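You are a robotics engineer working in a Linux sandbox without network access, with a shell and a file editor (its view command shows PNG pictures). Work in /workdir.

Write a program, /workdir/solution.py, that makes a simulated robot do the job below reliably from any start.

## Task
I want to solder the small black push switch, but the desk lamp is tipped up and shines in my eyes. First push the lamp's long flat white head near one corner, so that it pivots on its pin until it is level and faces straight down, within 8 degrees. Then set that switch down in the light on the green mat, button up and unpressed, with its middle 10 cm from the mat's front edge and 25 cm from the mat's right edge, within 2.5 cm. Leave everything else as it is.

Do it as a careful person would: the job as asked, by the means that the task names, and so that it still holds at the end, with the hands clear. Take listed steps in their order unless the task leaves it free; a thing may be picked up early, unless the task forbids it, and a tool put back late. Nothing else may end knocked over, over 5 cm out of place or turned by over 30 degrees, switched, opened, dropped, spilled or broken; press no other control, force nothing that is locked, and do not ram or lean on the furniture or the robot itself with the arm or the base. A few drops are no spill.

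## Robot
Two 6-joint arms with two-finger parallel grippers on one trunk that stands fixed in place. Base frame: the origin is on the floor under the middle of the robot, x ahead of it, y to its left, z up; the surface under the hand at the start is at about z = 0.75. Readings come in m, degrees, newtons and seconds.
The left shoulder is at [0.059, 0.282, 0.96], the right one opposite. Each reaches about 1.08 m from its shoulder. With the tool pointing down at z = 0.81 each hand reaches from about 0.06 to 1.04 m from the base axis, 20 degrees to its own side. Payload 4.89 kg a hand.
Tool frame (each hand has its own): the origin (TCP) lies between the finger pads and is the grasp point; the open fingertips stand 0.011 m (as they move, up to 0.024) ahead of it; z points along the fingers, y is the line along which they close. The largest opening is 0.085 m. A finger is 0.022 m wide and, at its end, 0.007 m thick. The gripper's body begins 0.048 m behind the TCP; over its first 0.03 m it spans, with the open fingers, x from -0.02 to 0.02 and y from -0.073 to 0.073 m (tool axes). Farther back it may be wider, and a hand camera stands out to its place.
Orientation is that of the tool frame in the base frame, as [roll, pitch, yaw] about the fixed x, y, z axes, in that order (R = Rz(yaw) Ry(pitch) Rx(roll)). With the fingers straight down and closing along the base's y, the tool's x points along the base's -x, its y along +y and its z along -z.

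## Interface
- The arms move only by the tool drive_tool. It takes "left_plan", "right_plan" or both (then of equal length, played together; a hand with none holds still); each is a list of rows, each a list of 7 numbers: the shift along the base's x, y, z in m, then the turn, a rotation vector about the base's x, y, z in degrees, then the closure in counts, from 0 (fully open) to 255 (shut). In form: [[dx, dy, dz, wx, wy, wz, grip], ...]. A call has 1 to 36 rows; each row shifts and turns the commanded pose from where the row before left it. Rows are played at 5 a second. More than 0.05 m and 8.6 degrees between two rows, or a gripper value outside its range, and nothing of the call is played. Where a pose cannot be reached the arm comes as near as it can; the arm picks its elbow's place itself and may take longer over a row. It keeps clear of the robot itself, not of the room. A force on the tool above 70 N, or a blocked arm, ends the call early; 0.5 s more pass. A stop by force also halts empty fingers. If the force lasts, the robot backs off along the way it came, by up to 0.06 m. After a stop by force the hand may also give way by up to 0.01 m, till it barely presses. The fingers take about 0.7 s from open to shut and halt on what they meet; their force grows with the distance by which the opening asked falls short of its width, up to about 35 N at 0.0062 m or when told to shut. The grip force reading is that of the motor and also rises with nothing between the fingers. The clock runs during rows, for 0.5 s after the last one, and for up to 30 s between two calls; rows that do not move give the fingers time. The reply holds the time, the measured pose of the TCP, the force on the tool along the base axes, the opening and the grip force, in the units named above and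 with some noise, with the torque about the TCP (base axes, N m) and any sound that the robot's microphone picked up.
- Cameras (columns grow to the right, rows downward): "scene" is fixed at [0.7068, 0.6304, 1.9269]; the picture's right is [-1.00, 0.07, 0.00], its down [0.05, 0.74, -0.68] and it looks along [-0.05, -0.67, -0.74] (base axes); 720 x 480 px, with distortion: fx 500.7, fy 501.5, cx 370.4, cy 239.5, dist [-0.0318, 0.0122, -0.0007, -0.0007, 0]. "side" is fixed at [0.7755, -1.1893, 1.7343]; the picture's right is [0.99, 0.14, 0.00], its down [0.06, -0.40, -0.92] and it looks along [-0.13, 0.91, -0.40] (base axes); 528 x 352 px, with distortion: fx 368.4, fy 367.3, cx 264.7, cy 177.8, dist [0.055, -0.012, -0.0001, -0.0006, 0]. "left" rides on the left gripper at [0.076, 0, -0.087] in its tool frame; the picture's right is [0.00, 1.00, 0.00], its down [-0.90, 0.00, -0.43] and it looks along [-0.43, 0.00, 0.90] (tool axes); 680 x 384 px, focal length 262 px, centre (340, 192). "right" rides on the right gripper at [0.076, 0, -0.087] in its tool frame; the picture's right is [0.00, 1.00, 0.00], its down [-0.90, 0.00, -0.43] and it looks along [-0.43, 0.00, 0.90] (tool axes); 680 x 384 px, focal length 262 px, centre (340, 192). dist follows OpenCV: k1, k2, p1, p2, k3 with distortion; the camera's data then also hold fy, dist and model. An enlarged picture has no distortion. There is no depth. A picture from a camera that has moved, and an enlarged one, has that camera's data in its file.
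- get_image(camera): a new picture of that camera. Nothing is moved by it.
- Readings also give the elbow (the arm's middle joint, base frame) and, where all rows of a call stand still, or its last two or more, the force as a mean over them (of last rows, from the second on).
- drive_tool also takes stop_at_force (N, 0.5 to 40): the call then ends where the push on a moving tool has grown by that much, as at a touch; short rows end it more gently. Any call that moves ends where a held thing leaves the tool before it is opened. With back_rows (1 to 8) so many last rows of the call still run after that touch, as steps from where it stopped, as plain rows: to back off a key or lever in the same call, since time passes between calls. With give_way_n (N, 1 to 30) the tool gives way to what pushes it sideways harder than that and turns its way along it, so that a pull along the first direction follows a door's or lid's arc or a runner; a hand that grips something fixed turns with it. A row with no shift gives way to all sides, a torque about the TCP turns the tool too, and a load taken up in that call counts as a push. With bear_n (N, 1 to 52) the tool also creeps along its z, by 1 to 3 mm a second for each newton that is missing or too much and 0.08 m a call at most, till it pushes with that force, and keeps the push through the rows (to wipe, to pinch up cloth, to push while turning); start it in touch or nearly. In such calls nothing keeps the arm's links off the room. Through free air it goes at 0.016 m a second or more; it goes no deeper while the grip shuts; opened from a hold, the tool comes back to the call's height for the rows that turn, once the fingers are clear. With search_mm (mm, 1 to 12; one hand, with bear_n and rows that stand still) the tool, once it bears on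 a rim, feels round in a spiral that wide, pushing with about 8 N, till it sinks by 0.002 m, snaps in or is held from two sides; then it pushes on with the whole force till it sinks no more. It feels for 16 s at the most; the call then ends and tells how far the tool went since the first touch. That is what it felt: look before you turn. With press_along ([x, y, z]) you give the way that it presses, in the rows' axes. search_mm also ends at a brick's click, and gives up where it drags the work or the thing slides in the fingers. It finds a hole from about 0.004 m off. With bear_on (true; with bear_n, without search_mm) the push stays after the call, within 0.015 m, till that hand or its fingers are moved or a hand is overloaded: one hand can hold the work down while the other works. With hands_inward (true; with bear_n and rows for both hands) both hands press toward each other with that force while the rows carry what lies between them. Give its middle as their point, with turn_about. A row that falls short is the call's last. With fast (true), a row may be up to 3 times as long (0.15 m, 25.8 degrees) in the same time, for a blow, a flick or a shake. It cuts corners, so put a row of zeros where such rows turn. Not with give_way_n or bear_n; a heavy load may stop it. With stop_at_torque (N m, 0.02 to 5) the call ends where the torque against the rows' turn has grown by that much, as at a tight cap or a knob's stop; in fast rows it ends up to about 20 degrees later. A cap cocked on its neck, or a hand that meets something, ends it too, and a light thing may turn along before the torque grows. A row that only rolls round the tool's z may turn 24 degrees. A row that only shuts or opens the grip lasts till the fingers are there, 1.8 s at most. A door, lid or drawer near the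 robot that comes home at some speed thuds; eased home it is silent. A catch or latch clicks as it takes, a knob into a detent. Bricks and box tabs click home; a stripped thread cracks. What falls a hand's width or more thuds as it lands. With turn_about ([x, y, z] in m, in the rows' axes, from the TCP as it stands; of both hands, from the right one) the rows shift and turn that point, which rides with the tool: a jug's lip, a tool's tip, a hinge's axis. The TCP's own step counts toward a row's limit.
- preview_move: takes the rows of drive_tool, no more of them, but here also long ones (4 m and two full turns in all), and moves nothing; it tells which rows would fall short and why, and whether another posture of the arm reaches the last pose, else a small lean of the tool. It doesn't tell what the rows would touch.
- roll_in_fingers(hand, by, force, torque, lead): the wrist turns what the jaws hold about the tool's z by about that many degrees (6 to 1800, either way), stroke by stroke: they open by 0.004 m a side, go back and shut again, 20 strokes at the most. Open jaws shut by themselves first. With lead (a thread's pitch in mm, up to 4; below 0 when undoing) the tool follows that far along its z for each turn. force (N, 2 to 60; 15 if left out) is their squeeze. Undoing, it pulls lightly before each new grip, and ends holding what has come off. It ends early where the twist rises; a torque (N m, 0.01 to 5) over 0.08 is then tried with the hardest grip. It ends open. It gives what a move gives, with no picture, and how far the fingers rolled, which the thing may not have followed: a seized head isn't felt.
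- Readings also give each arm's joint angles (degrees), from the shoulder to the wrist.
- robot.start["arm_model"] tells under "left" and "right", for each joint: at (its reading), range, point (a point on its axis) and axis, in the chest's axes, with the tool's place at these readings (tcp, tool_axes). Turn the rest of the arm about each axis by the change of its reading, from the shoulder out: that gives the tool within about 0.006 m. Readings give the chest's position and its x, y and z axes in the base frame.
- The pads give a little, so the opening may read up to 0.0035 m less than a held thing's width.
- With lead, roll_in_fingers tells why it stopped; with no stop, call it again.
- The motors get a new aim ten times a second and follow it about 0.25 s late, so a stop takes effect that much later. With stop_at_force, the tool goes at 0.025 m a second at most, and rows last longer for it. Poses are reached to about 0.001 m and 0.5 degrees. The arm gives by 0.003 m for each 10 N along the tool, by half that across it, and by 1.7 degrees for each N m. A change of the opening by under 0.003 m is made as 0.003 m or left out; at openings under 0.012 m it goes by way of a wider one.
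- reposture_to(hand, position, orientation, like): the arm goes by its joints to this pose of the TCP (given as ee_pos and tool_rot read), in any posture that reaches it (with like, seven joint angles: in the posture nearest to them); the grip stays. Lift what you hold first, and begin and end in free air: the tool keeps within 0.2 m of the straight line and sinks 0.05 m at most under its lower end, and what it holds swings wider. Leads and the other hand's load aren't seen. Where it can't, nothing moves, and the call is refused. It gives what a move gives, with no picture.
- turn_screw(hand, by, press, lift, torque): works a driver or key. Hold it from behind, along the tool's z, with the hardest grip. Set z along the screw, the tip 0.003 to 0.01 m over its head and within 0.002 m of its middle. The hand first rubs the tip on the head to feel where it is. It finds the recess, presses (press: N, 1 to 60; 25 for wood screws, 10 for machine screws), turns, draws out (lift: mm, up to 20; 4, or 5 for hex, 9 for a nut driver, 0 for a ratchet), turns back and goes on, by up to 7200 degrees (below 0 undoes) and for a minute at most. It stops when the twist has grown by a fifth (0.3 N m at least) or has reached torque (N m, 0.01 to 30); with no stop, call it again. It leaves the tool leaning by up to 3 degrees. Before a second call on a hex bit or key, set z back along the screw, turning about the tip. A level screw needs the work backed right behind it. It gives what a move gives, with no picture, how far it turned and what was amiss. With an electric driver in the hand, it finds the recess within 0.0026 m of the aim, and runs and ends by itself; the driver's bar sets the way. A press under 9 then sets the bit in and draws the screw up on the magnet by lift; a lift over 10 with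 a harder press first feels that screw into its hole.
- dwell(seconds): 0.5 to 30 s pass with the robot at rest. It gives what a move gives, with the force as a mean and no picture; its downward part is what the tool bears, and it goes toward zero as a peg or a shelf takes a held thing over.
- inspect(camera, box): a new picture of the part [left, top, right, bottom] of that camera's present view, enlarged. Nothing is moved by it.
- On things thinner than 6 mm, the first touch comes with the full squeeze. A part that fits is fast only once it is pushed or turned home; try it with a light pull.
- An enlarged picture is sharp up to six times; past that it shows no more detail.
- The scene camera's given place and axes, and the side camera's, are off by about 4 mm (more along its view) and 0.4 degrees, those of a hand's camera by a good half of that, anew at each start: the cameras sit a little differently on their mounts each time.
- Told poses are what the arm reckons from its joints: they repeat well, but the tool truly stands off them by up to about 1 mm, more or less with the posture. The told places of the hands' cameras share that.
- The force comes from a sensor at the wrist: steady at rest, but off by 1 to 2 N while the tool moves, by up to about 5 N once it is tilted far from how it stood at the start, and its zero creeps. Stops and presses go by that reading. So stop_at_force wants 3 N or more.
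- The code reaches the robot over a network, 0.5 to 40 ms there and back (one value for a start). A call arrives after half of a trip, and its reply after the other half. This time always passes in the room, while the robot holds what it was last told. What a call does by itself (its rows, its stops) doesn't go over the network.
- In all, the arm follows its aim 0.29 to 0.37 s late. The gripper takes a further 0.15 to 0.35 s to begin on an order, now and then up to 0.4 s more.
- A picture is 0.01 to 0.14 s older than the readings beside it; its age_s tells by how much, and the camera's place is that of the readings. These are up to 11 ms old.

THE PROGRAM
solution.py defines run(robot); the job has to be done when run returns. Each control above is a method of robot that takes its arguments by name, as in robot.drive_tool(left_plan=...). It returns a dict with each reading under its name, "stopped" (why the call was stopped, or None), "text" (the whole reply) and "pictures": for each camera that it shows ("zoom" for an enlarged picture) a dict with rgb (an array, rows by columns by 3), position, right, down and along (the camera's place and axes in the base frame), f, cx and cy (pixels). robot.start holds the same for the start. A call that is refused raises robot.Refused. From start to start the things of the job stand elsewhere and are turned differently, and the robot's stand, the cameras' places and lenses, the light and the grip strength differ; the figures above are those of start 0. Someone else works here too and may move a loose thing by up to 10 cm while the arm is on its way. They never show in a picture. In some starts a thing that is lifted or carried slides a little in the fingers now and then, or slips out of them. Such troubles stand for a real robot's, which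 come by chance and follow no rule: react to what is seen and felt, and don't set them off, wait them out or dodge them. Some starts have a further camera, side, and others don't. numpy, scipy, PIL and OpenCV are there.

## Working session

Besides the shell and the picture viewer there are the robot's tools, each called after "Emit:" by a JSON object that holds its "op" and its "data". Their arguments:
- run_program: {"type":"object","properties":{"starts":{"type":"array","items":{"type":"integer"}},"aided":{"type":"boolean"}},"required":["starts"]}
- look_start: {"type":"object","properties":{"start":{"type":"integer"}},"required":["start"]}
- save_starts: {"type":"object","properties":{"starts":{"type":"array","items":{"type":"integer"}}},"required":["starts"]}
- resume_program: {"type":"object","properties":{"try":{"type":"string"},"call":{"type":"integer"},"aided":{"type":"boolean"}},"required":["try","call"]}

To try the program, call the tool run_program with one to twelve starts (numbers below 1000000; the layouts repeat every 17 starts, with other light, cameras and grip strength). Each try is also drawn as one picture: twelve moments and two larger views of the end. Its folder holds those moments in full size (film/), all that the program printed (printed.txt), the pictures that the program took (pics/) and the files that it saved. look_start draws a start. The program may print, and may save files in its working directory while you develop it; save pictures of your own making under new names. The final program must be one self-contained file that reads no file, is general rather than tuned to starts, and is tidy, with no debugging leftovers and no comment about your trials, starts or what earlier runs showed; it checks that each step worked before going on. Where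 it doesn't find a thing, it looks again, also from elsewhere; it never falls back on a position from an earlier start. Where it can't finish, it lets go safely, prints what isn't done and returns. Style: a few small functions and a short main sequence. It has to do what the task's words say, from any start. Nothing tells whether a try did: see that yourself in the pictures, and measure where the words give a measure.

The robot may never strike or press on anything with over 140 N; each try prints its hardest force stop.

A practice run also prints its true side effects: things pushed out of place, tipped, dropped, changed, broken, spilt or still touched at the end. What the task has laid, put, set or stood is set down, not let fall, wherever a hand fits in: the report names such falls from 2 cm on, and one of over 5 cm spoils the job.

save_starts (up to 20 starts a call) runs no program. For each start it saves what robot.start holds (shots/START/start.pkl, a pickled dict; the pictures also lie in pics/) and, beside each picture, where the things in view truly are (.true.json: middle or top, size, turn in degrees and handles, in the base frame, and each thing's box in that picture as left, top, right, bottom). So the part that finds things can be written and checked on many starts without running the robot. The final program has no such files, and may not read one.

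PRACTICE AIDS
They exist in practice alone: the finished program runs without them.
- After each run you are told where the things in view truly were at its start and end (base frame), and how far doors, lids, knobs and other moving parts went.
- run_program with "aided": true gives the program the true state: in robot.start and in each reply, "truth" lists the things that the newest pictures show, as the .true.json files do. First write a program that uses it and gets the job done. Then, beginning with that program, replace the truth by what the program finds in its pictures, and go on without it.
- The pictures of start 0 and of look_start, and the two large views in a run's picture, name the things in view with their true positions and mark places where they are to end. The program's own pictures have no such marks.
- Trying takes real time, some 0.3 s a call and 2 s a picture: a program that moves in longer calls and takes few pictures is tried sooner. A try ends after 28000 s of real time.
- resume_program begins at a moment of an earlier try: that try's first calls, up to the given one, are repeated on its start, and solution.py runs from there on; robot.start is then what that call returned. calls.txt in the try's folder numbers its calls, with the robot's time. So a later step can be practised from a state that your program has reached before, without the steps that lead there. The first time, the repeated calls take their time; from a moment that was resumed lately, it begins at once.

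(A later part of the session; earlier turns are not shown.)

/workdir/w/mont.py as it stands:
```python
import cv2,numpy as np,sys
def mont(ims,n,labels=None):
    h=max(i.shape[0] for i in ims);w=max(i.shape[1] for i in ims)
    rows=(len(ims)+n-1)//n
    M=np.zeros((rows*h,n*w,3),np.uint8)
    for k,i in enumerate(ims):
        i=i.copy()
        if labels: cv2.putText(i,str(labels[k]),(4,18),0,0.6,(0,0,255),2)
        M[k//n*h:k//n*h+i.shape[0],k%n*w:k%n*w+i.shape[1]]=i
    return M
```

View /workdir/w/m_scene0.png

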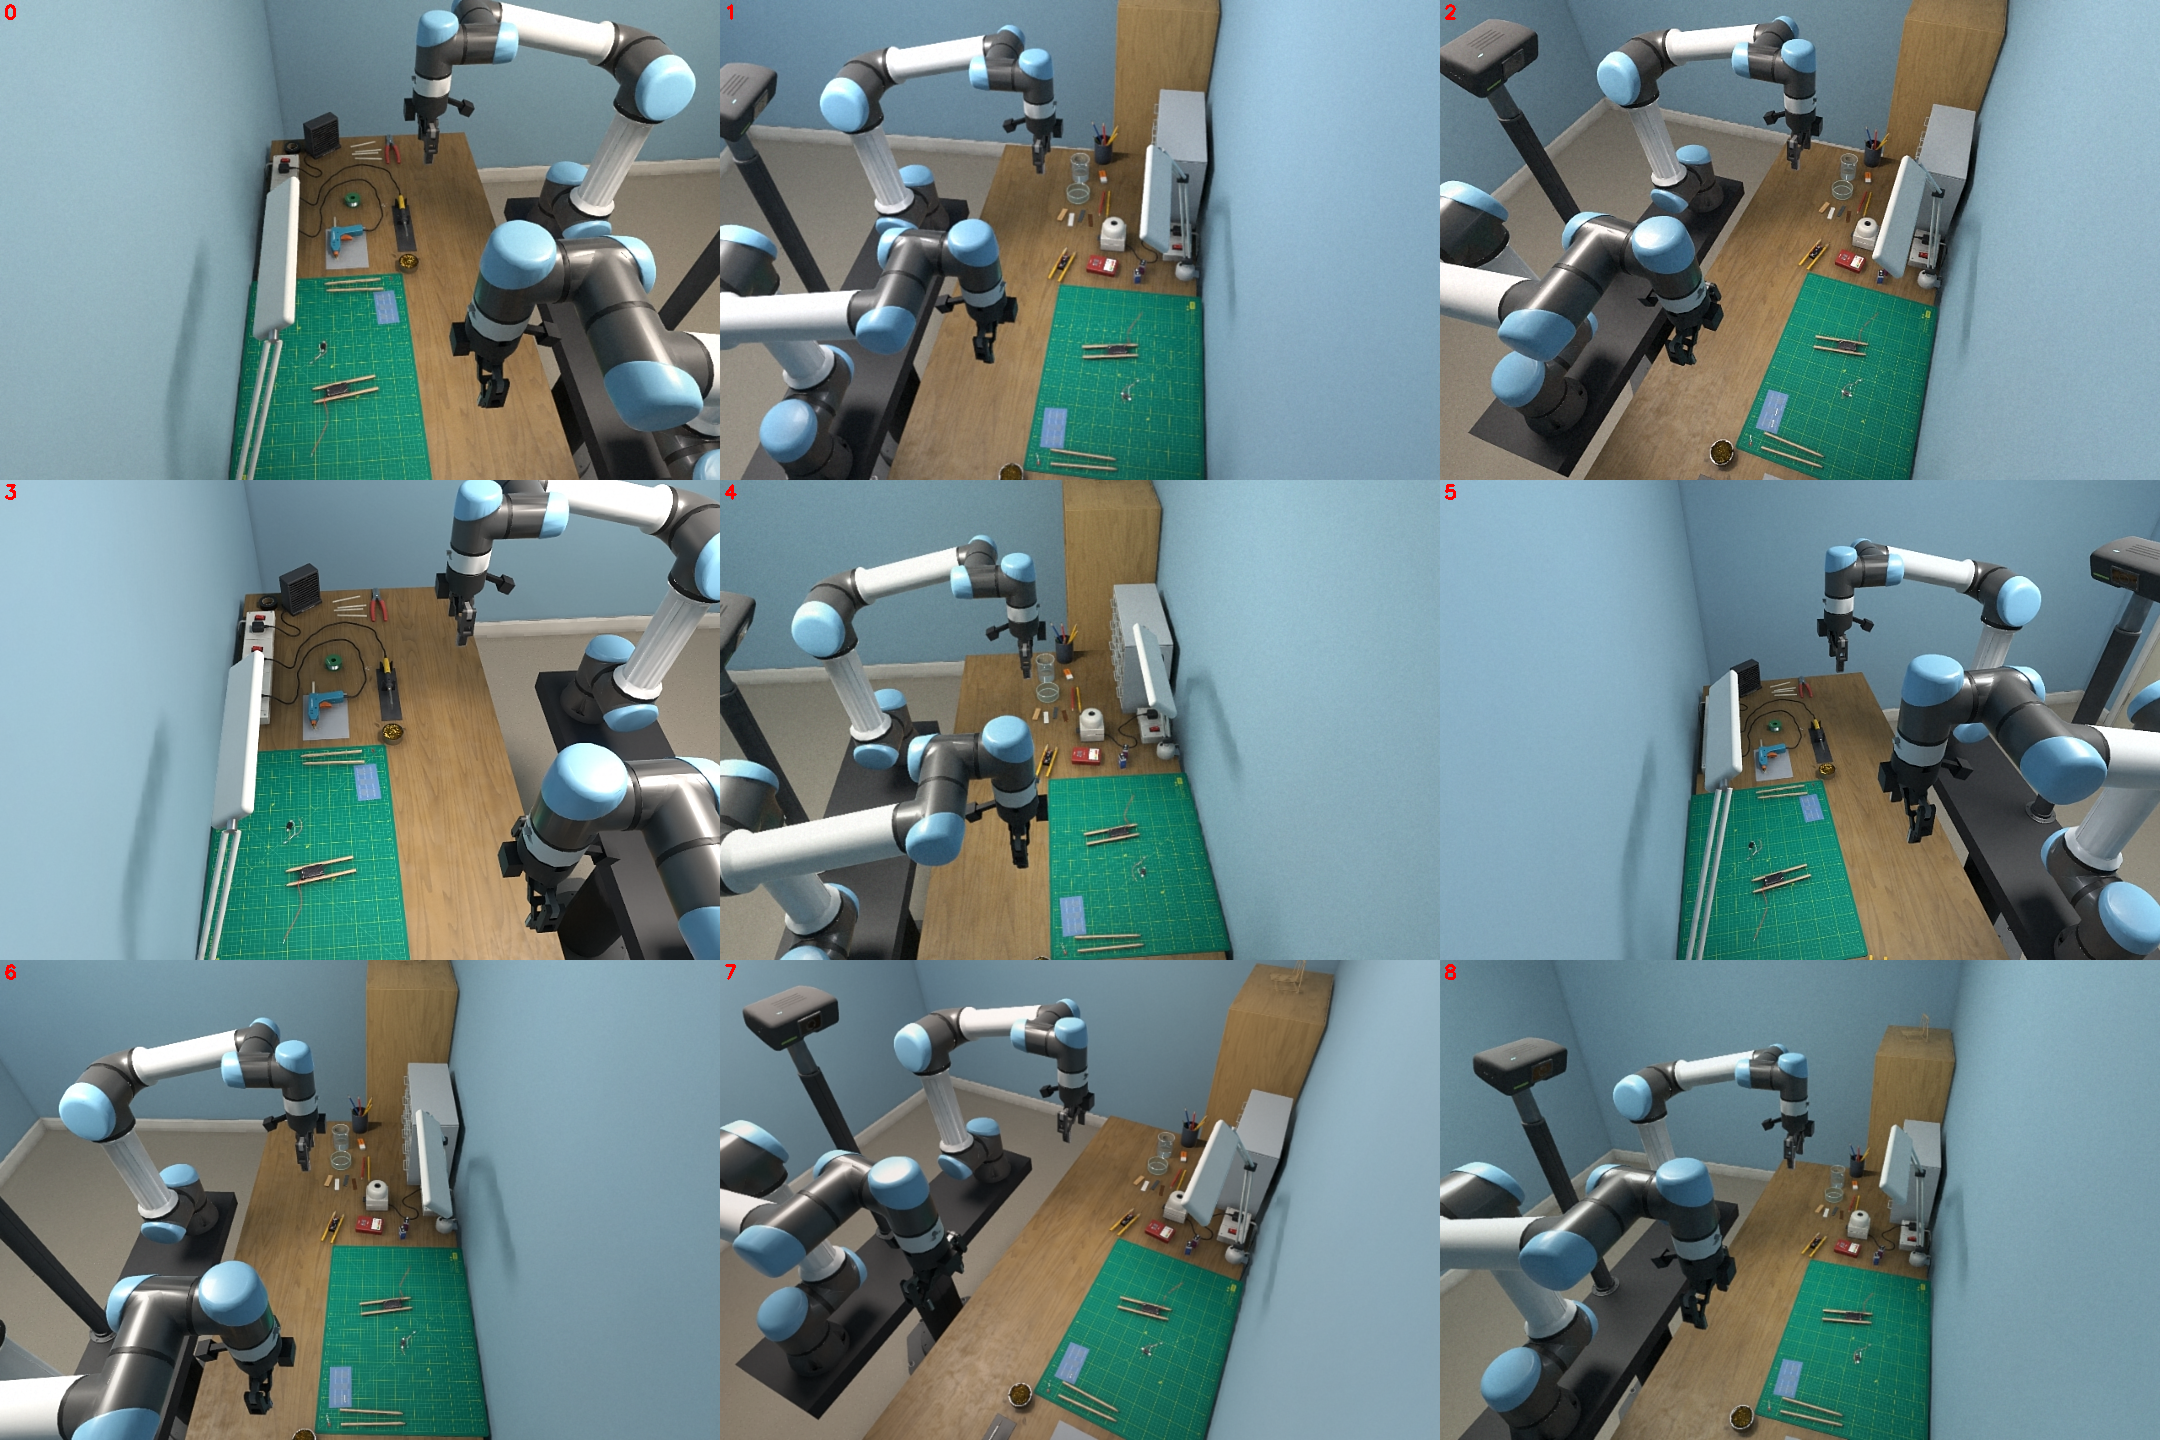

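View /workdir/w/m_right0.png

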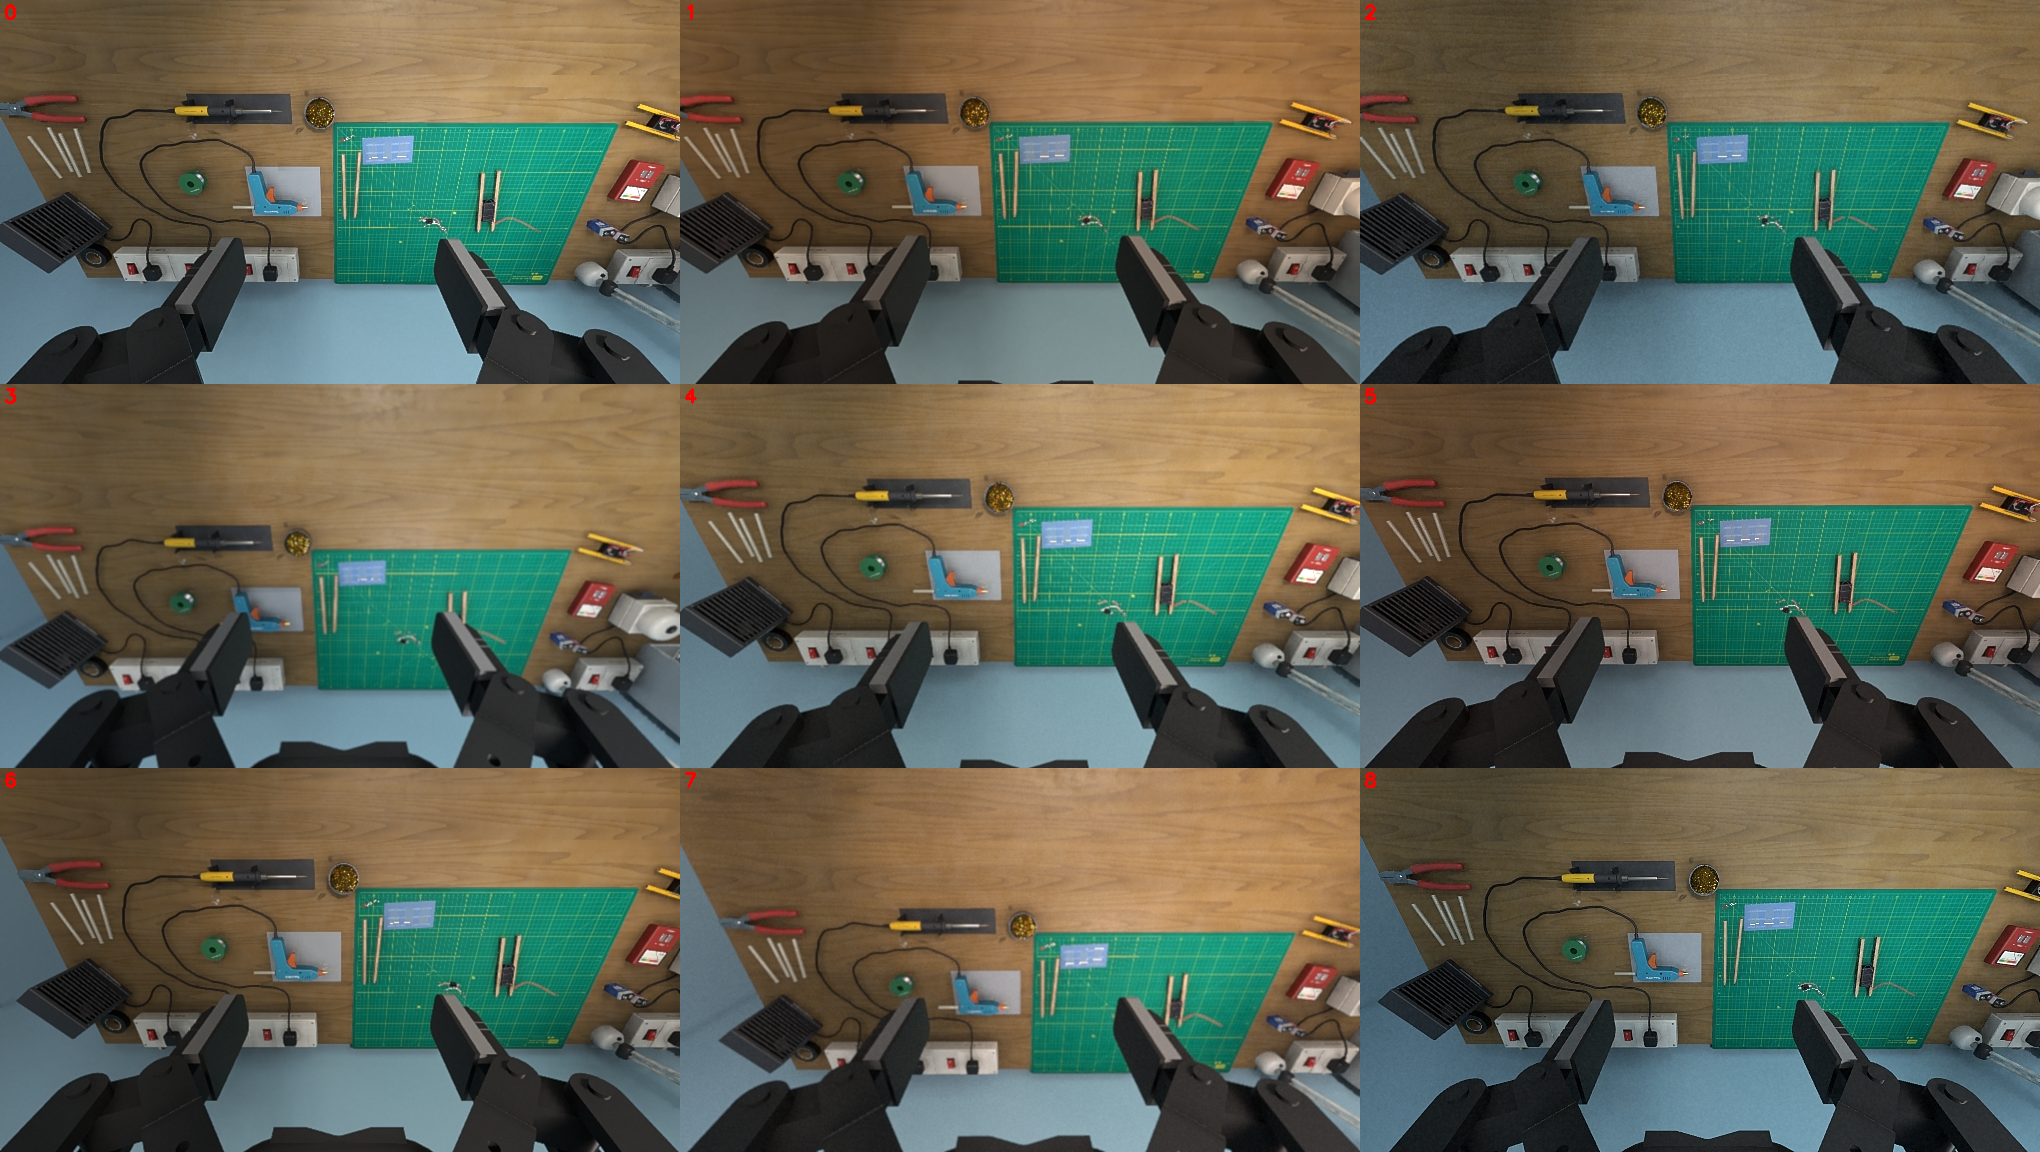

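View /workdir/w/m_side0.png

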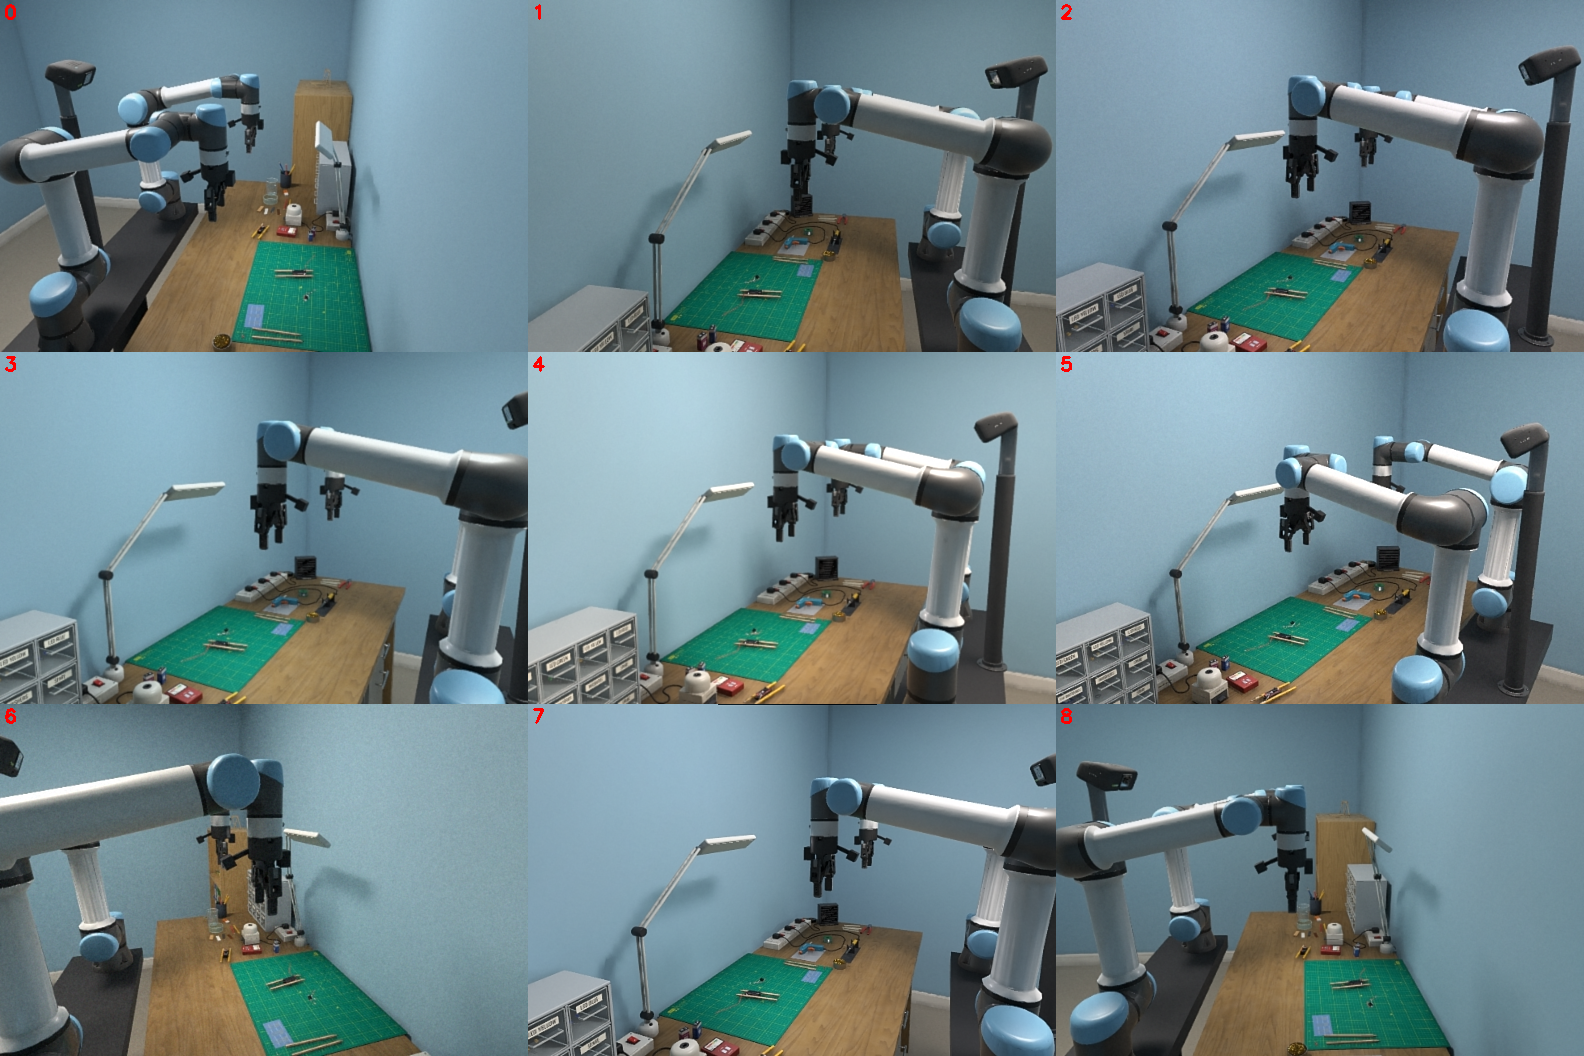

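```bash
cd /workdir && cat > w/lib.py <<'E'
import numpy as np, cv2
from scipy.spatial.transform import Rotation as Rot
DOWN = Rot.from_euler('xyz',[180,0,180],degrees=True)
class Arm:
    def __init__(s,robot,side):
        s.r=robot;s.side=side;s.st=robot.start;s.grip=0
    @property
    def pos(s): return np.array(s.st[s.side+'_ee_pos'])
    @property
    def rot(s): return Rot.from_euler('xyz',s.st[s.side+'_tool_rot'],degrees=True)
    def rows(s,p,R=None,step=0.04,turn=7.5):
        d=np.array(p)-s.pos
        w=np.zeros(3) if R is None else (R*s.rot.inv()).as_rotvec(degrees=True)
        n=int(max(1,np.ceil(np.linalg.norm(d)/step),np.ceil(np.linalg.norm(w)/turn)))
        return [[*(d/n),*(w/n),s.grip]]*n
    def drive(s,rows,**k):
        for i in range(0,len(rows),36):
            s.st=s.r.drive_tool(**{s.side+'_plan':[[float(v) for v in r] for r in rows[i:i+36]]},**k)
            if s.st['stopped']: print('STOP',s.st['stopped']);break
        return s.st
    def move(s,p,R=None,step=0.04,**k):
        s.drive(s.rows(p,R,step),**k)
        print('move',np.round(p,4),'->',s.pos,s.st[s.side+'_tool_rot'],s.st[s.side+'_joint angles'],s.st[s.side+'_contact_force'])
    def preview(s,p,R):
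        d=np.array(p)-s.pos;w=(R*s.rot.inv()).as_rotvec(degrees=True)
        r=s.r.preview_move(**{s.side+'_plan':[[*map(float,d),*map(float,w),0]]})
        print('preview',p,r['text'][:400]);return r
def Ry(a): return Rot.from_euler('y',a,degrees=True)
def Rz(a): return Rot.from_euler('z',a,degrees=True)
def Rx(a): return Rot.from_euler('x',a,degrees=True)
E
cat w/lib.py > solution.py; cat >> solution.py <<'E'
def run(robot):
    T={t['name']:t for t in robot.start['truth']} if isinstance(robot.start['truth'],list) else robot.start['truth']
    print(T)
    a=Arm(robot,'right')
    sw=np.array(T['push switch']['centre']);lc=np.array(T['lamp head']['centre'])
    a.move([0.55,-0.25,0.95],DOWN)
    print(a.st['text']); print(list(a.st['pictures']))
    a.move([sw[0]-0.02,sw[1],0.90],DOWN)
    robot.get_image(camera='right')
    a.move([sw[0],sw[1],0.81],DOWN)
    robot.get_image(camera='right')
    robot.inspect(camera='right',box=[270,130,410,230])
    a.move([sw[0],sw[1],0.81],Rz(90)*DOWN)
    robot.inspect(camera='right',box=[270,130,410,230])
    a.move([sw[0],sw[1],0.81],DOWN)
    a.move([0.55,-0.25,0.95],DOWN)
    a.move([0.55,-0.25,1.25],DOWN)
    a.move([0.62,-0.1,1.35],Ry(-65)*DOWN)
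    robot.get_image(camera='right')
    for ang in (0,20,30,45,60):
        a.preview([0.88,0.02,1.38],Ry(-ang)*DOWN)
    a.move([0.65,-0.25,1.37],Rz(45)*Ry(-65)*DOWN)
    robot.get_image(camera='right')
    a.move([0.79,-0.25,1.37],Rz(85)*Ry(-65)*DOWN)
    robot.get_image(camera='right')
    robot.inspect(camera='right',box=[270,130,410,230])
E
```

```text
(no output)
```

Emit:
{"op": "run_program", "data": {"starts": [0], "aided": true}}

```text
start 0: the program ran to its end; ended at 25 s after 23 calls; force stops 0; side effects: none; picture: runs/003_start0/film.png
truly, at the start (base frame, m): lamp head middle [0.811, 0.105, 1.337], turned to -38.0 degrees (shut -40.0, open 40.0); push switch middle [0.78, -0.064, 0.756], turned -97.0 degrees; craft mat top [0.691, 0.0, 0.753], turned -90.0 degrees
truly, at the end (base frame, m): lamp head middle [0.811, 0.105, 1.337], turned to -38.0 degrees (shut -40.0, open 40.0); push switch middle [0.78, -0.064, 0.756], turned -97.0 degrees; craft mat top [0.691, 0.0, 0.753], turned -90.0 degrees
truly, parts that move: lamp head turns from -40 (shut) to 40 (open) degrees: -38 at the start, -38 to -38 on the way, -38 at the end; glue gun trigger slides from 0 (shut) to 10 (open) mm: -0 at the start, -0 to -0 on the way, -0 at the end; push switch button slides from 0 (shut) to 2 (open) mm: -0 at the start, -0 to -0 on the way, -0 at the end
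0, 4.2]
right_elbow: [0.117, -0.4092, 1.3811]
right joints allow a turn about the tool's z of: [170.0, -180.0]
chest position: [0.0002, 0.0, 0.9601]
chest axes: [[1.0, 0.0, -0.0001], [0.0, 1.0, 0.0], [0.0001, 0.0, 1.0]]
[]
move [ 0.76  -0.064  0.9  ] -> [ 0.7599 -0.0635  0.8998] [-179.9, -0.2, -180.0] [17.2, 45.1, 0.0, 62.5, 107.4, 90.0, 17.2] [-0.2, 0.1, 0.4]
move [ 0.78  -0.064  0.81 ] -> [ 0.78   -0.0643  0.8096] [-179.9, 0.1, -180.0] [16.7, 52.5, 0.0, 62.8, 115.4, 90.1, 16.7] [-0.1, 0.4, 0.5]
move [ 0.78  -0.064  0.81 ] -> [ 0.7799 -0.0641  0.8104] [180.0, 0.3, -90.0] [16.6, 52.4, 0.0, 62.8, 115.3, 89.7, -73.4] [-0.5, 0.0, 0.3]
move [ 0.78  -0.064  0.81 ] -> [ 0.7799 -0.0639  0.8102] [179.6, -0.1, -179.9] [16.6, 52.5, 0.0, 62.7, 115.2, 89.6, 16.5] [-0.5, 0.5, 0.2]
move [ 0.55 -0.25  0.95] -> [ 0.5504 -0.2501  0.9495] [-179.8, -0.1, 179.9] [4.2, 7.9, 0.0, 110.9, 118.8, 90.2, 4.3] [-0.2, 0.3, 0.1]
move [ 0.55 -0.25  1.25] -> [ 0.5506 -0.2505  1.2504] [-179.7, 0.0, 179.9] [4.3, 3.4, 0.0, 70.6, 74.0, 90.3, 4.3] [-0.9, 0.2, 0.4]
move [ 0.62 -0.1   1.35] -> [ 0.6196 -0.1006  1.3505] [-179.6, 64.7, -179.4] [26.4, 1.2, 0.0, 91.7, 155.1, 113.5, 11.7] [1.4, 2.9, 2.9]
preview [0.88, 0.02, 1.38] right hand would fall short: row 1 (row 1: the arm is stretched; short by 0.137 m and 30.0 degrees; no clear posture reaches the last pose from here)
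preview [0.88, 0.02, 1.38] right hand would fall short: row 1 (row 1: joint 3 at its end (1 is at the shoulder); short by 0.105 m and 16.0 degrees; no clear posture reaches the last pose from here)
preview [0.88, 0.02, 1.38] right hand would fall short: row 1 (row 1: joint 3 at its end (1 is at the shoulder); short by 0.085 m and 11.0 degrees; no clear posture reaches the last pose from here)
preview [0.88, 0.02, 1.38] right hand would fall short: row 1 (row 1: joint 3 at its end (1 is at the shoulder); short by 0.049 m and 3.0 degrees; no clear posture reaches the last pose from here)
preview [0.88, 0.02, 1.38] right hand would fall short: row 1 (row 1: joint 3 at its end (1 is at the shoulder); short by 0.007 m and 0.0 degrees; no clear posture reaches the last pose from here; it does with the tool turned by [11.0, -21.0, 18.0] degrees about the base axes)
move [ 0.65 -0.25  1.37] -> [ 0.6507 -0.2492  1.3706] [179.7, 65.2, -135.4] [-15.8, -6.3, 0.0, 93.8, 134.2, 37.6, -36.7] [3.8, 3.0, 3.1]
move [ 0.79 -0.25  1.37] -> [ 0.79   -0.25    1.3691] [179.4, 65.1, -95.4] [-14.7, 46.1, 0.0, 4.1, 29.6, 26.7, -112.5] [3.7, 2.3, 3.0]
```

```bash
cd /workdir && cat runs/003_start0/printed.txt | head -40; ls runs/003_start0 runs/003_start0/pics runs/003_start0/film; cat runs/003_start0/calls.txt
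```

```text
{'lamp head': {'name': 'lamp head', 'centre': [0.811, 0.105, 1.337], 'handles': [[0.786, 0.105, 1.353]], 'moves': 'turns', 'axis': [0.0, -1.0, 0.0], 'pivot': [0.81, 0.27, 1.335], 'now': -38.0, 'shut_open': [-40.0, 40.0]}, 'push switch': {'name': 'push switch', 'centre': [0.78, -0.064, 0.756], 'size': [0.031, 0.013, 0.006], 'yaw': -97.0, 'tilt': 0, 'foot_top_z': [0.753, 0.759]}, 'craft mat': {'name': 'craft mat', 'top': [0.691, 0.0, 0.753], 'size': [0.32, 0.18], 'yaw': -90.0}}
move [ 0.55 -0.25  0.95] -> [ 0.5501 -0.2504  0.9502] [180.0, -0.1, -180.0] [4.1, 7.8, 0.0, 110.9, 118.6, 90.0, 4.2] [-0.7, 0.6, -0.1]
clock: 2.3
left_ee_pos: [0.5129, 0.2822, 1.2295]
left_tool_rot: [180.0, 0.0, 180.0]
left_contact_force: [0.0, 0.0, 0.1]
left_wrist_torque: [0.02, 0.0, 0.0]
left_gripper_width: 0.0851
left_finger_force: 0.0
left_joint angles: [0.5, -3.8, 0.0, 80.9, 77.1, 90.0, 0.5]
left_elbow: [0.0319, 0.4129, 1.3839]
right_ee_pos: [0.5501, -0.2504, 0.9502]
right_tool_rot: [180.0, -0.1, -180.0]
right_contact_force: [-0.7, 0.6, -0.1]
right_wrist_torque: [-0.09, -0.11, 0.01]
right_gripper_width: 0.0851
right_finger_force: 0.1
right_joint angles: [4.1, 7.8, 0.0, 110.9, 118.6, 90.0, 4.2]
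right_elbow: [0.117, -0.4092, 1.3811]
right joints allow a turn about the tool's z of: [170.0, -180.0]
chest position: [0.0002, 0.0, 0.9601]
chest axes: [[1.0, 0.0, -0.0001], [0.0, 1.0, 0.0], [0.0001, 0.0, 1.0]]
[]
move [ 0.76  -0.064  0.9  ] -> [ 0.7599 -0.0635  0.8998] [-179.9, -0.2, -180.0] [17.2, 45.1, 0.0, 62.5, 107.4, 90.0, 17.2] [-0.2, 0.1, 0.4]
move [ 0.78  -0.064  0.81 ] -> [ 0.78   -0.0643  0.8096] [-179.9, 0.1, -180.0] [16.7, 52.5, 0.0, 62.8, 115.4, 90.1, 16.7] [-0.1, 0.4, 0.5]
move [ 0.78  -0.064  0.81 ] -> [ 0.7799 -0.0641  0.8104] [180.0, 0.3, -90.0] [16.6, 52.4, 0.0, 62.8, 115.3, 89.7, -73.4] [-0.5, 0.0, 0.3]
move [ 0.78  -0.064  0.81 ] -> [ 0.7799 -0.0639  0.8102] [179.6, -0.1, -179.9] [16.6, 52.5, 0.0, 62.7, 115.2, 89.6, 16.5] [-0.5, 0.5, 0.2]
move [ 0.55 -0.25  0.95] -> [ 0.5504 -0.2501  0.9495] [-179.8, -0.1, 179.9] [4.2, 7.9, 0.0, 110.9, 118.8, 90.2, 4.3] [-0.2, 0.3, 0.1]
move [ 0.55 -0.25  1.25] -> [ 0.5506 -0.2505  1.2504] [-179.7, 0.0, 179.9] [4.3, 3.4, 0.0, 70.6, 74.0, 90.3, 4.3] [-0.9, 0.2, 0.4]
move [ 0.62 -0.1   1.35] -> [ 0.6196 -0.1006  1.3505] [-179.6, 64.7, -179.4] [26.4, 1.2, 0.0, 91.7, 155.1, 113.5, 11.7] [1.4, 2.9, 2.9]
preview [0.88, 0.02, 1.38] right hand would fall short: row 1 (row 1: the arm is stretched; short by 0.137 m and 30.0 degrees; no clear posture reaches the last pose from here)
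preview [0.88, 0.02, 1.38] right hand would fall short: row 1 (row 1: joint 3 at its end (1 is at the shoulder); short by 0.105 m and 16.0 degrees; no clear posture reaches the last pose from here)
preview [0.88, 0.02, 1.38] right hand would fall short: row 1 (row 1: joint 3 at its end (1 is at the shoulder); short by 0.085 m and 11.0 degrees; no clear posture reaches the last pose from here)
preview [0.88, 0.02, 1.38] right hand would fall short: row 1 (row 1: joint 3 at its end (1 is at the shoulder); short by 0.049 m and 3.0 degrees; no clear posture reaches the last pose from here)
preview [0.88, 0.02, 1.38] right hand would fall short: row 1 (row 1: joint 3 at its end (1 is at the shoulder); short by 0.007 m and 0.0 degrees; no clear posture reaches the last pose from here; it does with the tool turned by [11.0, -21.0, 18.0] degrees about the base axes)
move [ 0.65 -0.25  1.37] -> [ 0.6507 -0.2492  1.3706] [179.7, 65.2, -135.4] [-15.8, -6.3, 0.0, 93.8, 134.2, 37.6, -36.7] [3.8, 3.0, 3.1]
move [ 0.79 -0.25  1.37] -> [ 0.79   -0.25    1.3691] [179.4, 65.1, -95.4] [-14.7, 46.1, 0.0, 4.1, 29.6, 26.7, -112.5] [3.7, 2.3, 3.0]
runs/003_start0:
calls.txt
film
film.png
pics
printed.txt
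solution.py

runs/003_start0/film:
00_0s.png
01_0s.png
02_6s.png
03_6s.png
04_6s.png
05_13s.png
06_13s.png
07_20s.png
08_20s.png
09_20s.png
10_25s.png
11_25s.png

runs/003_start0/pics:
000_left.json
000_left.png
000_right.json
000_right.png
000_scene.json
000_scene.png
000_side.json
000_side.png
003_right.json
003_right.png
006_right.json
006_right.png
007_zoom.json
007_zoom.png
009_zoom.json
009_zoom.png
016_right.json
016_right.png
023_right.json
023_right.png
025_right.json
025_right.png
026_zoom.json
026_zoom.png
1 2.3 s drive_tool
2 4.6 s drive_tool
3 4.6 s get_image
4 6.0 s drive_tool
5 6.0 s get_image
6 6.0 s inspect
7 9.3 s drive_tool
8 9.3 s inspect
9 12.6 s drive_tool
10 15.3 s drive_tool
11 17.6 s drive_tool
12 20.1 s drive_tool
13 20.1 s get_image
14 20.1 s preview_move
15 20.1 s preview_move
16 20.1 s preview_move
17 20.1 s preview_move
18 20.1 s preview_move
19 22.0 s drive_tool
20 22.0 s get_image
21 24.5 s drive_tool
22 24.5 s get_image
23 24.5 s inspect
```

```bash
cd /workdir && cat runs/003_start0/pics/007_zoom.json; python3 -c "
import sys;sys.path.insert(0,'w')
from mont import *
n=['003_right','006_right','007_zoom','009_zoom','016_right','023_right','025_right','026_zoom']
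ims=[cv2.imread(f'runs/003_start0/pics/{k}.png') for k in n]
print([i.shape for i in ims])
cv2.imwrite('w/m.png',mont(ims,2,n))
"
```

```text
{"position": [0.7051, -0.0639, 0.8959], "right": [0.0003, 1.0, -0.0027], "down": [0.9017, 0.0008, 0.4324], "along": [0.4324, -0.0026, -0.9017], "f": 1005.8, "cx": 340.0, "cy": 238.1, "age_s": 0.083}[(384, 680, 3), (384, 680, 3), (384, 680, 3), (384, 680, 3), (384, 680, 3), (384, 680, 3), (384, 680, 3), (384, 680, 3)]
```

View /workdir/w/m.png

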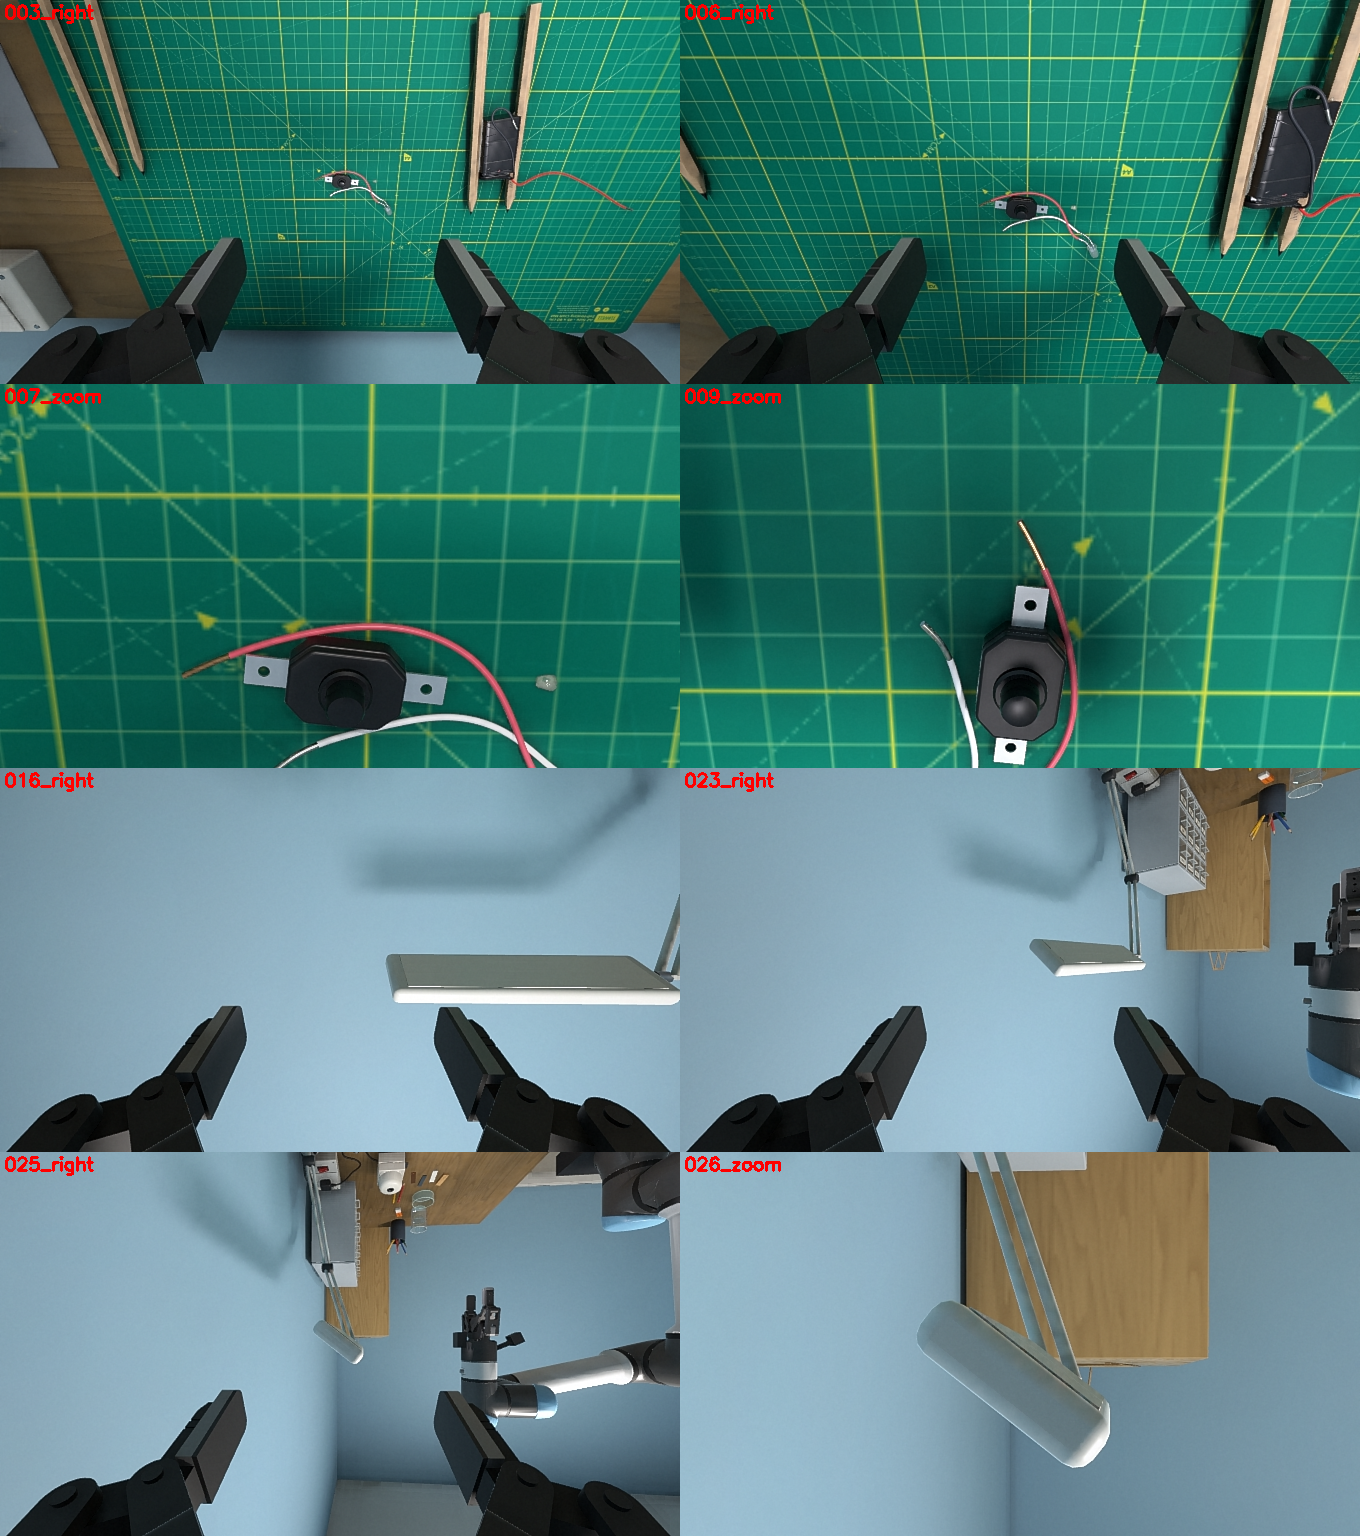

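```bash
cd /workdir && cat w/lib.py > solution.py; cat >> solution.py <<'E'
def views(robot,a,y):
    for z,pitch,x in ((1.12,100,0.60),(1.32,70,0.60),(1.50,40,0.56)):
        a.move([x,y,z],Ry(-pitch)*DOWN)
        r=robot.get_image(camera='right')
        print([t for t in r['truth'] if t['name']=='lamp head'])
def run(robot):
    T={t['name']:t for t in robot.start['truth']}
    a=Arm(robot,'right')
    sw=np.array(T['push switch']['centre']);lc=np.array(T['lamp head']['centre']);pv=np.array(T['lamp head']['pivot'])
    a.move([0.52,-0.1,1.2],Ry(-50)*DOWN)
    views(robot,a,lc[1]-0.1)
    a.grip=255
    R=Rz(15)*Ry(-65)*DOWN
    zt=R.apply([0,0,1]);xt=R.apply([1,0,0])
    def tcp(tip): return np.array(tip)-0.024*zt-0.011*xt
    y=lc[1]-0.16+0.025
    a.move(tcp([pv[0]-0.12,y,1.40]),R)
    a.move(tcp([pv[0]-0.026,y,1.39]),R)
    robot.get_image(camera='right')
    for z in (1.375,1.37,1.365,1.36,1.355,1.35,1.347):
        a.move(tcp([pv[0]-0.026,y,z]),R,step=0.004)
        r=robot.get_image(camera='right')
        print(z,[t['now'] for t in r['truth'] if t['name']=='lamp head'],a.st['right_wrist_torque'])
    robot.get_image(camera='side')
    a.move(tcp([pv[0]-0.03,y,1.38]),R)
    a.grip=0
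    a.move(tcp([pv[0]-0.15,y,1.40]),R)
    views(robot,a,lc[1]-0.1)
    a.move([0.52,-0.1,1.2],Ry(-50)*DOWN)
    a.move([0.55,-0.1,0.95],DOWN)
    robot.get_image(camera='right')
    for yaw in (0,60,-60):
        R=Rz(yaw)*Ry(-40)*DOWN
        a.move(sw-0.07*R.apply([0,0,1])+[0,0,0.025],R)
        p=robot.get_image(camera='right')['pictures']['right']
        d=sw-p['position'];u=p['cx']+p['f']*d@p['right']/(d@p['along']);v=p['cy']+p['f']*d@p['down']/(d@p['along'])
        robot.inspect(camera='right',box=[int(u-85),int(v-48),int(u+85),int(v+48)])
    a.move([0.65,-0.1,0.85],DOWN)
    for g in (255,200,170):
        a.grip=g
        a.move([0.644,-0.05,0.79],DOWN)
        a.drive([[0,0,0,0,0,0,g]]*3)
        a.move([0.644,-0.05,0.77],DOWN,step=0.001,stop_at_force=3)
        print(a.st['text'])
        a.move([0.644,-0.05,0.79],DOWN)
E
```

```text
(no output)
```

Emit:
{"op": "run_program", "data": {"starts": [0], "aided": true}}

```text
start 0: the program ran to its end; ended at 67 s after 58 calls; force stops 0; side effects: none; picture: runs/004_start0/film.png
truly, at the start (base frame, m): lamp head middle [0.811, 0.105, 1.337], turned to -38.0 degrees (shut -40.0, open 40.0); push switch middle [0.78, -0.064, 0.756], turned -97.0 degrees; craft mat top [0.691, 0.0, 0.753], turned -90.0 degrees
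truly, at the end (base frame, m): lamp head middle [0.811, 0.105, 1.337], turned to -40.0 degrees (shut -40.0, open 40.0); push switch middle [0.78, -0.064, 0.756], turned -97.0 degrees; craft mat top [0.691, 0.0, 0.753], turned -90.0 degrees; tape strip middle [0.599, -0.147, 0.754], its own corners [[0.58, -0.137, 0.754], [0.579, -0.156, 0.754], [0.618, -0.157, 0.758], [0.619, -0.138, 0.758]], 100% lying open; glued pencil middle [0.731, 0.048, 0.762], turned 9.0 degrees; craft mat middle [0.766, 0.0, 0.751], turned -90.0 degrees; push switch button middle [0.78, -0.064, 0.762], slid to -0.0 (shut 0.0, open 0.002); tape strip middle [0.601, -0.18, 0.754], its own corners [[0.581, -0.171, 0.754], [0.581, -0.19, 0.754], [0.62, -0.189, 0.758], [0.62, -0.17, 0.758]], 100% lying open; wire middle [0.781, -0.054, 0.754]; release card middle [0.601, -0.18, 0.753], turned -87.0 degrees; glue crumb middle [0.781, -0.032, 0.754], turned -70.0 degrees; wire middle [0.791, -0.051, 0.755]; wire middle [0.736, 0.07, 0.772]; glued pencil middle [0.727, 0.083, 0.762], turned 9.0 degrees; taped battery middle [0.744, 0.068, 0.762], turned -81.0 degrees; tape strip middle [0.603, -0.213, 0.754], its own corners [[0.582, -0.206, 0.754], [0.584, -0.224, 0.754], [0.623, -0.22, 0.758], [0.621, -0.202, 0.758]], 100% lying open
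truly, parts that move: lamp head turns from -40 (shut) to 40 (open) degrees: -38 at the start, -40 to -28.6 on the way, -40 at the end; glue gun trigger slides from 0 (shut) to 10 (open) mm: -0 at the start, -0 to -0 on the way, -0 at the end; push switch button slides from 0 (shut) to 2 (open) mm: -0 at the start, -0 to -0 on the way, -0 at the end
 [-0.2, 0.2, 0.1]
left_wrist_torque: [-0.02, -0.04, 0.01]
left_gripper_width: 0.0851
left_finger_force: 0.0
left_joint angles: [0.5, -3.8, 0.0, 80.9, 77.1, 90.0, 0.5]
left_elbow: [0.0319, 0.4129, 1.3839]
right_ee_pos: [0.6444, -0.05, 0.7769]
right_tool_rot: [179.9, 0.0, -180.0]
right_contact_force: [-0.3, 0.2, 1.1]
right_wrist_torque: [-0.04, -0.08, 0.0]
right_gripper_width: 0.0181
right_finger_force: 0.1
right_joint angles: [21.1, 41.8, 0.0, 89.4, 131.1, 89.9, 21.1]
right_elbow: [0.3221, -0.3109, 1.277]
right joints allow a turn about the tool's z of: [150.0, -190.0]
chest position: [0.0, 0.0001, 0.96]
chest axes: [[1.0, 0.0, 0.0], [0.0, 1.0, 0.0], [0.0, 0.0, 1.0]]
stopped in row 16 (right hand): the force on the tool changed by as much as was asked; the commanded pose now lies on the row's line, as far along as the tool got
move [ 0.644 -0.05   0.79 ] -> [ 0.6441 -0.0501  0.7895] [179.9, 0.0, -180.0] [21.1, 40.7, 0.0, 89.1, 129.8, 89.9, 21.1] [-1.0, -0.1, -0.2]
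move [ 0.644 -0.05   0.79 ] -> [ 0.644  -0.0501  0.7901] [-179.6, 0.0, -180.0] [21.3, 40.7, 0.0, 88.9, 129.4, 90.3, 21.3] [-0.6, 0.5, 0.3]
STOP stopped in row 17 (right hand): the force on the tool changed by as much as was asked; the commanded pose now lies on the row's line, as far along as the tool got
move [ 0.644 -0.05   0.77 ] -> [ 0.644  -0.0501  0.7765] [179.9, 0.0, -180.0] [21.1, 41.8, 0.0, 89.4, 131.2, 89.9, 21.1] [0.1, 0.4, 1.2]
clock: 65.8
left_ee_pos: [0.5128, 0.282, 1.2294]
left_tool_rot: [180.0, 0.0, 180.0]
left_contact_force: [-0.3, 0.1, 0.2]
left_wrist_torque: [-0.01, -0.05, 0.01]
left_gripper_width: 0.0851
left_finger_force: 0.1
left_joint angles: [0.5, -3.8, 0.0, 80.9, 77.1, 90.0, 0.5]
left_elbow: [0.0319, 0.4129, 1.3839]
right_ee_pos: [0.644, -0.0501, 0.7765]
right_tool_rot: [179.9, 0.0, -180.0]
right_contact_force: [0.1, 0.4, 1.2]
right_wrist_torque: [-0.06, -0.04, 0.01]
right_gripper_width: 0.0279
right_finger_force: 0.1
right_joint angles: [21.1, 41.8, 0.0, 89.4, 131.2, 89.9, 21.1]
right_elbow: [0.322, -0.311, 1.277]
right joints allow a turn about the tool's z of: [150.0, -190.0]
chest position: [0.0, 0.0001, 0.96]
chest axes: [[1.0, 0.0, 0.0], [0.0, 1.0, 0.0], [0.0, 0.0, 1.0]]
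stopped in row 17 (right hand): the force on the tool changed by as much as was asked; the commanded pose now lies on the row's line, as far along as the tool got
move [ 0.644 -0.05   0.79 ] -> [ 0.6439 -0.0502  0.7903] [179.9, 0.0, -180.0] [21.1, 40.6, 0.0, 89.2, 129.8, 89.9, 21.1] [-0.2, 0.6, 0.4]
```

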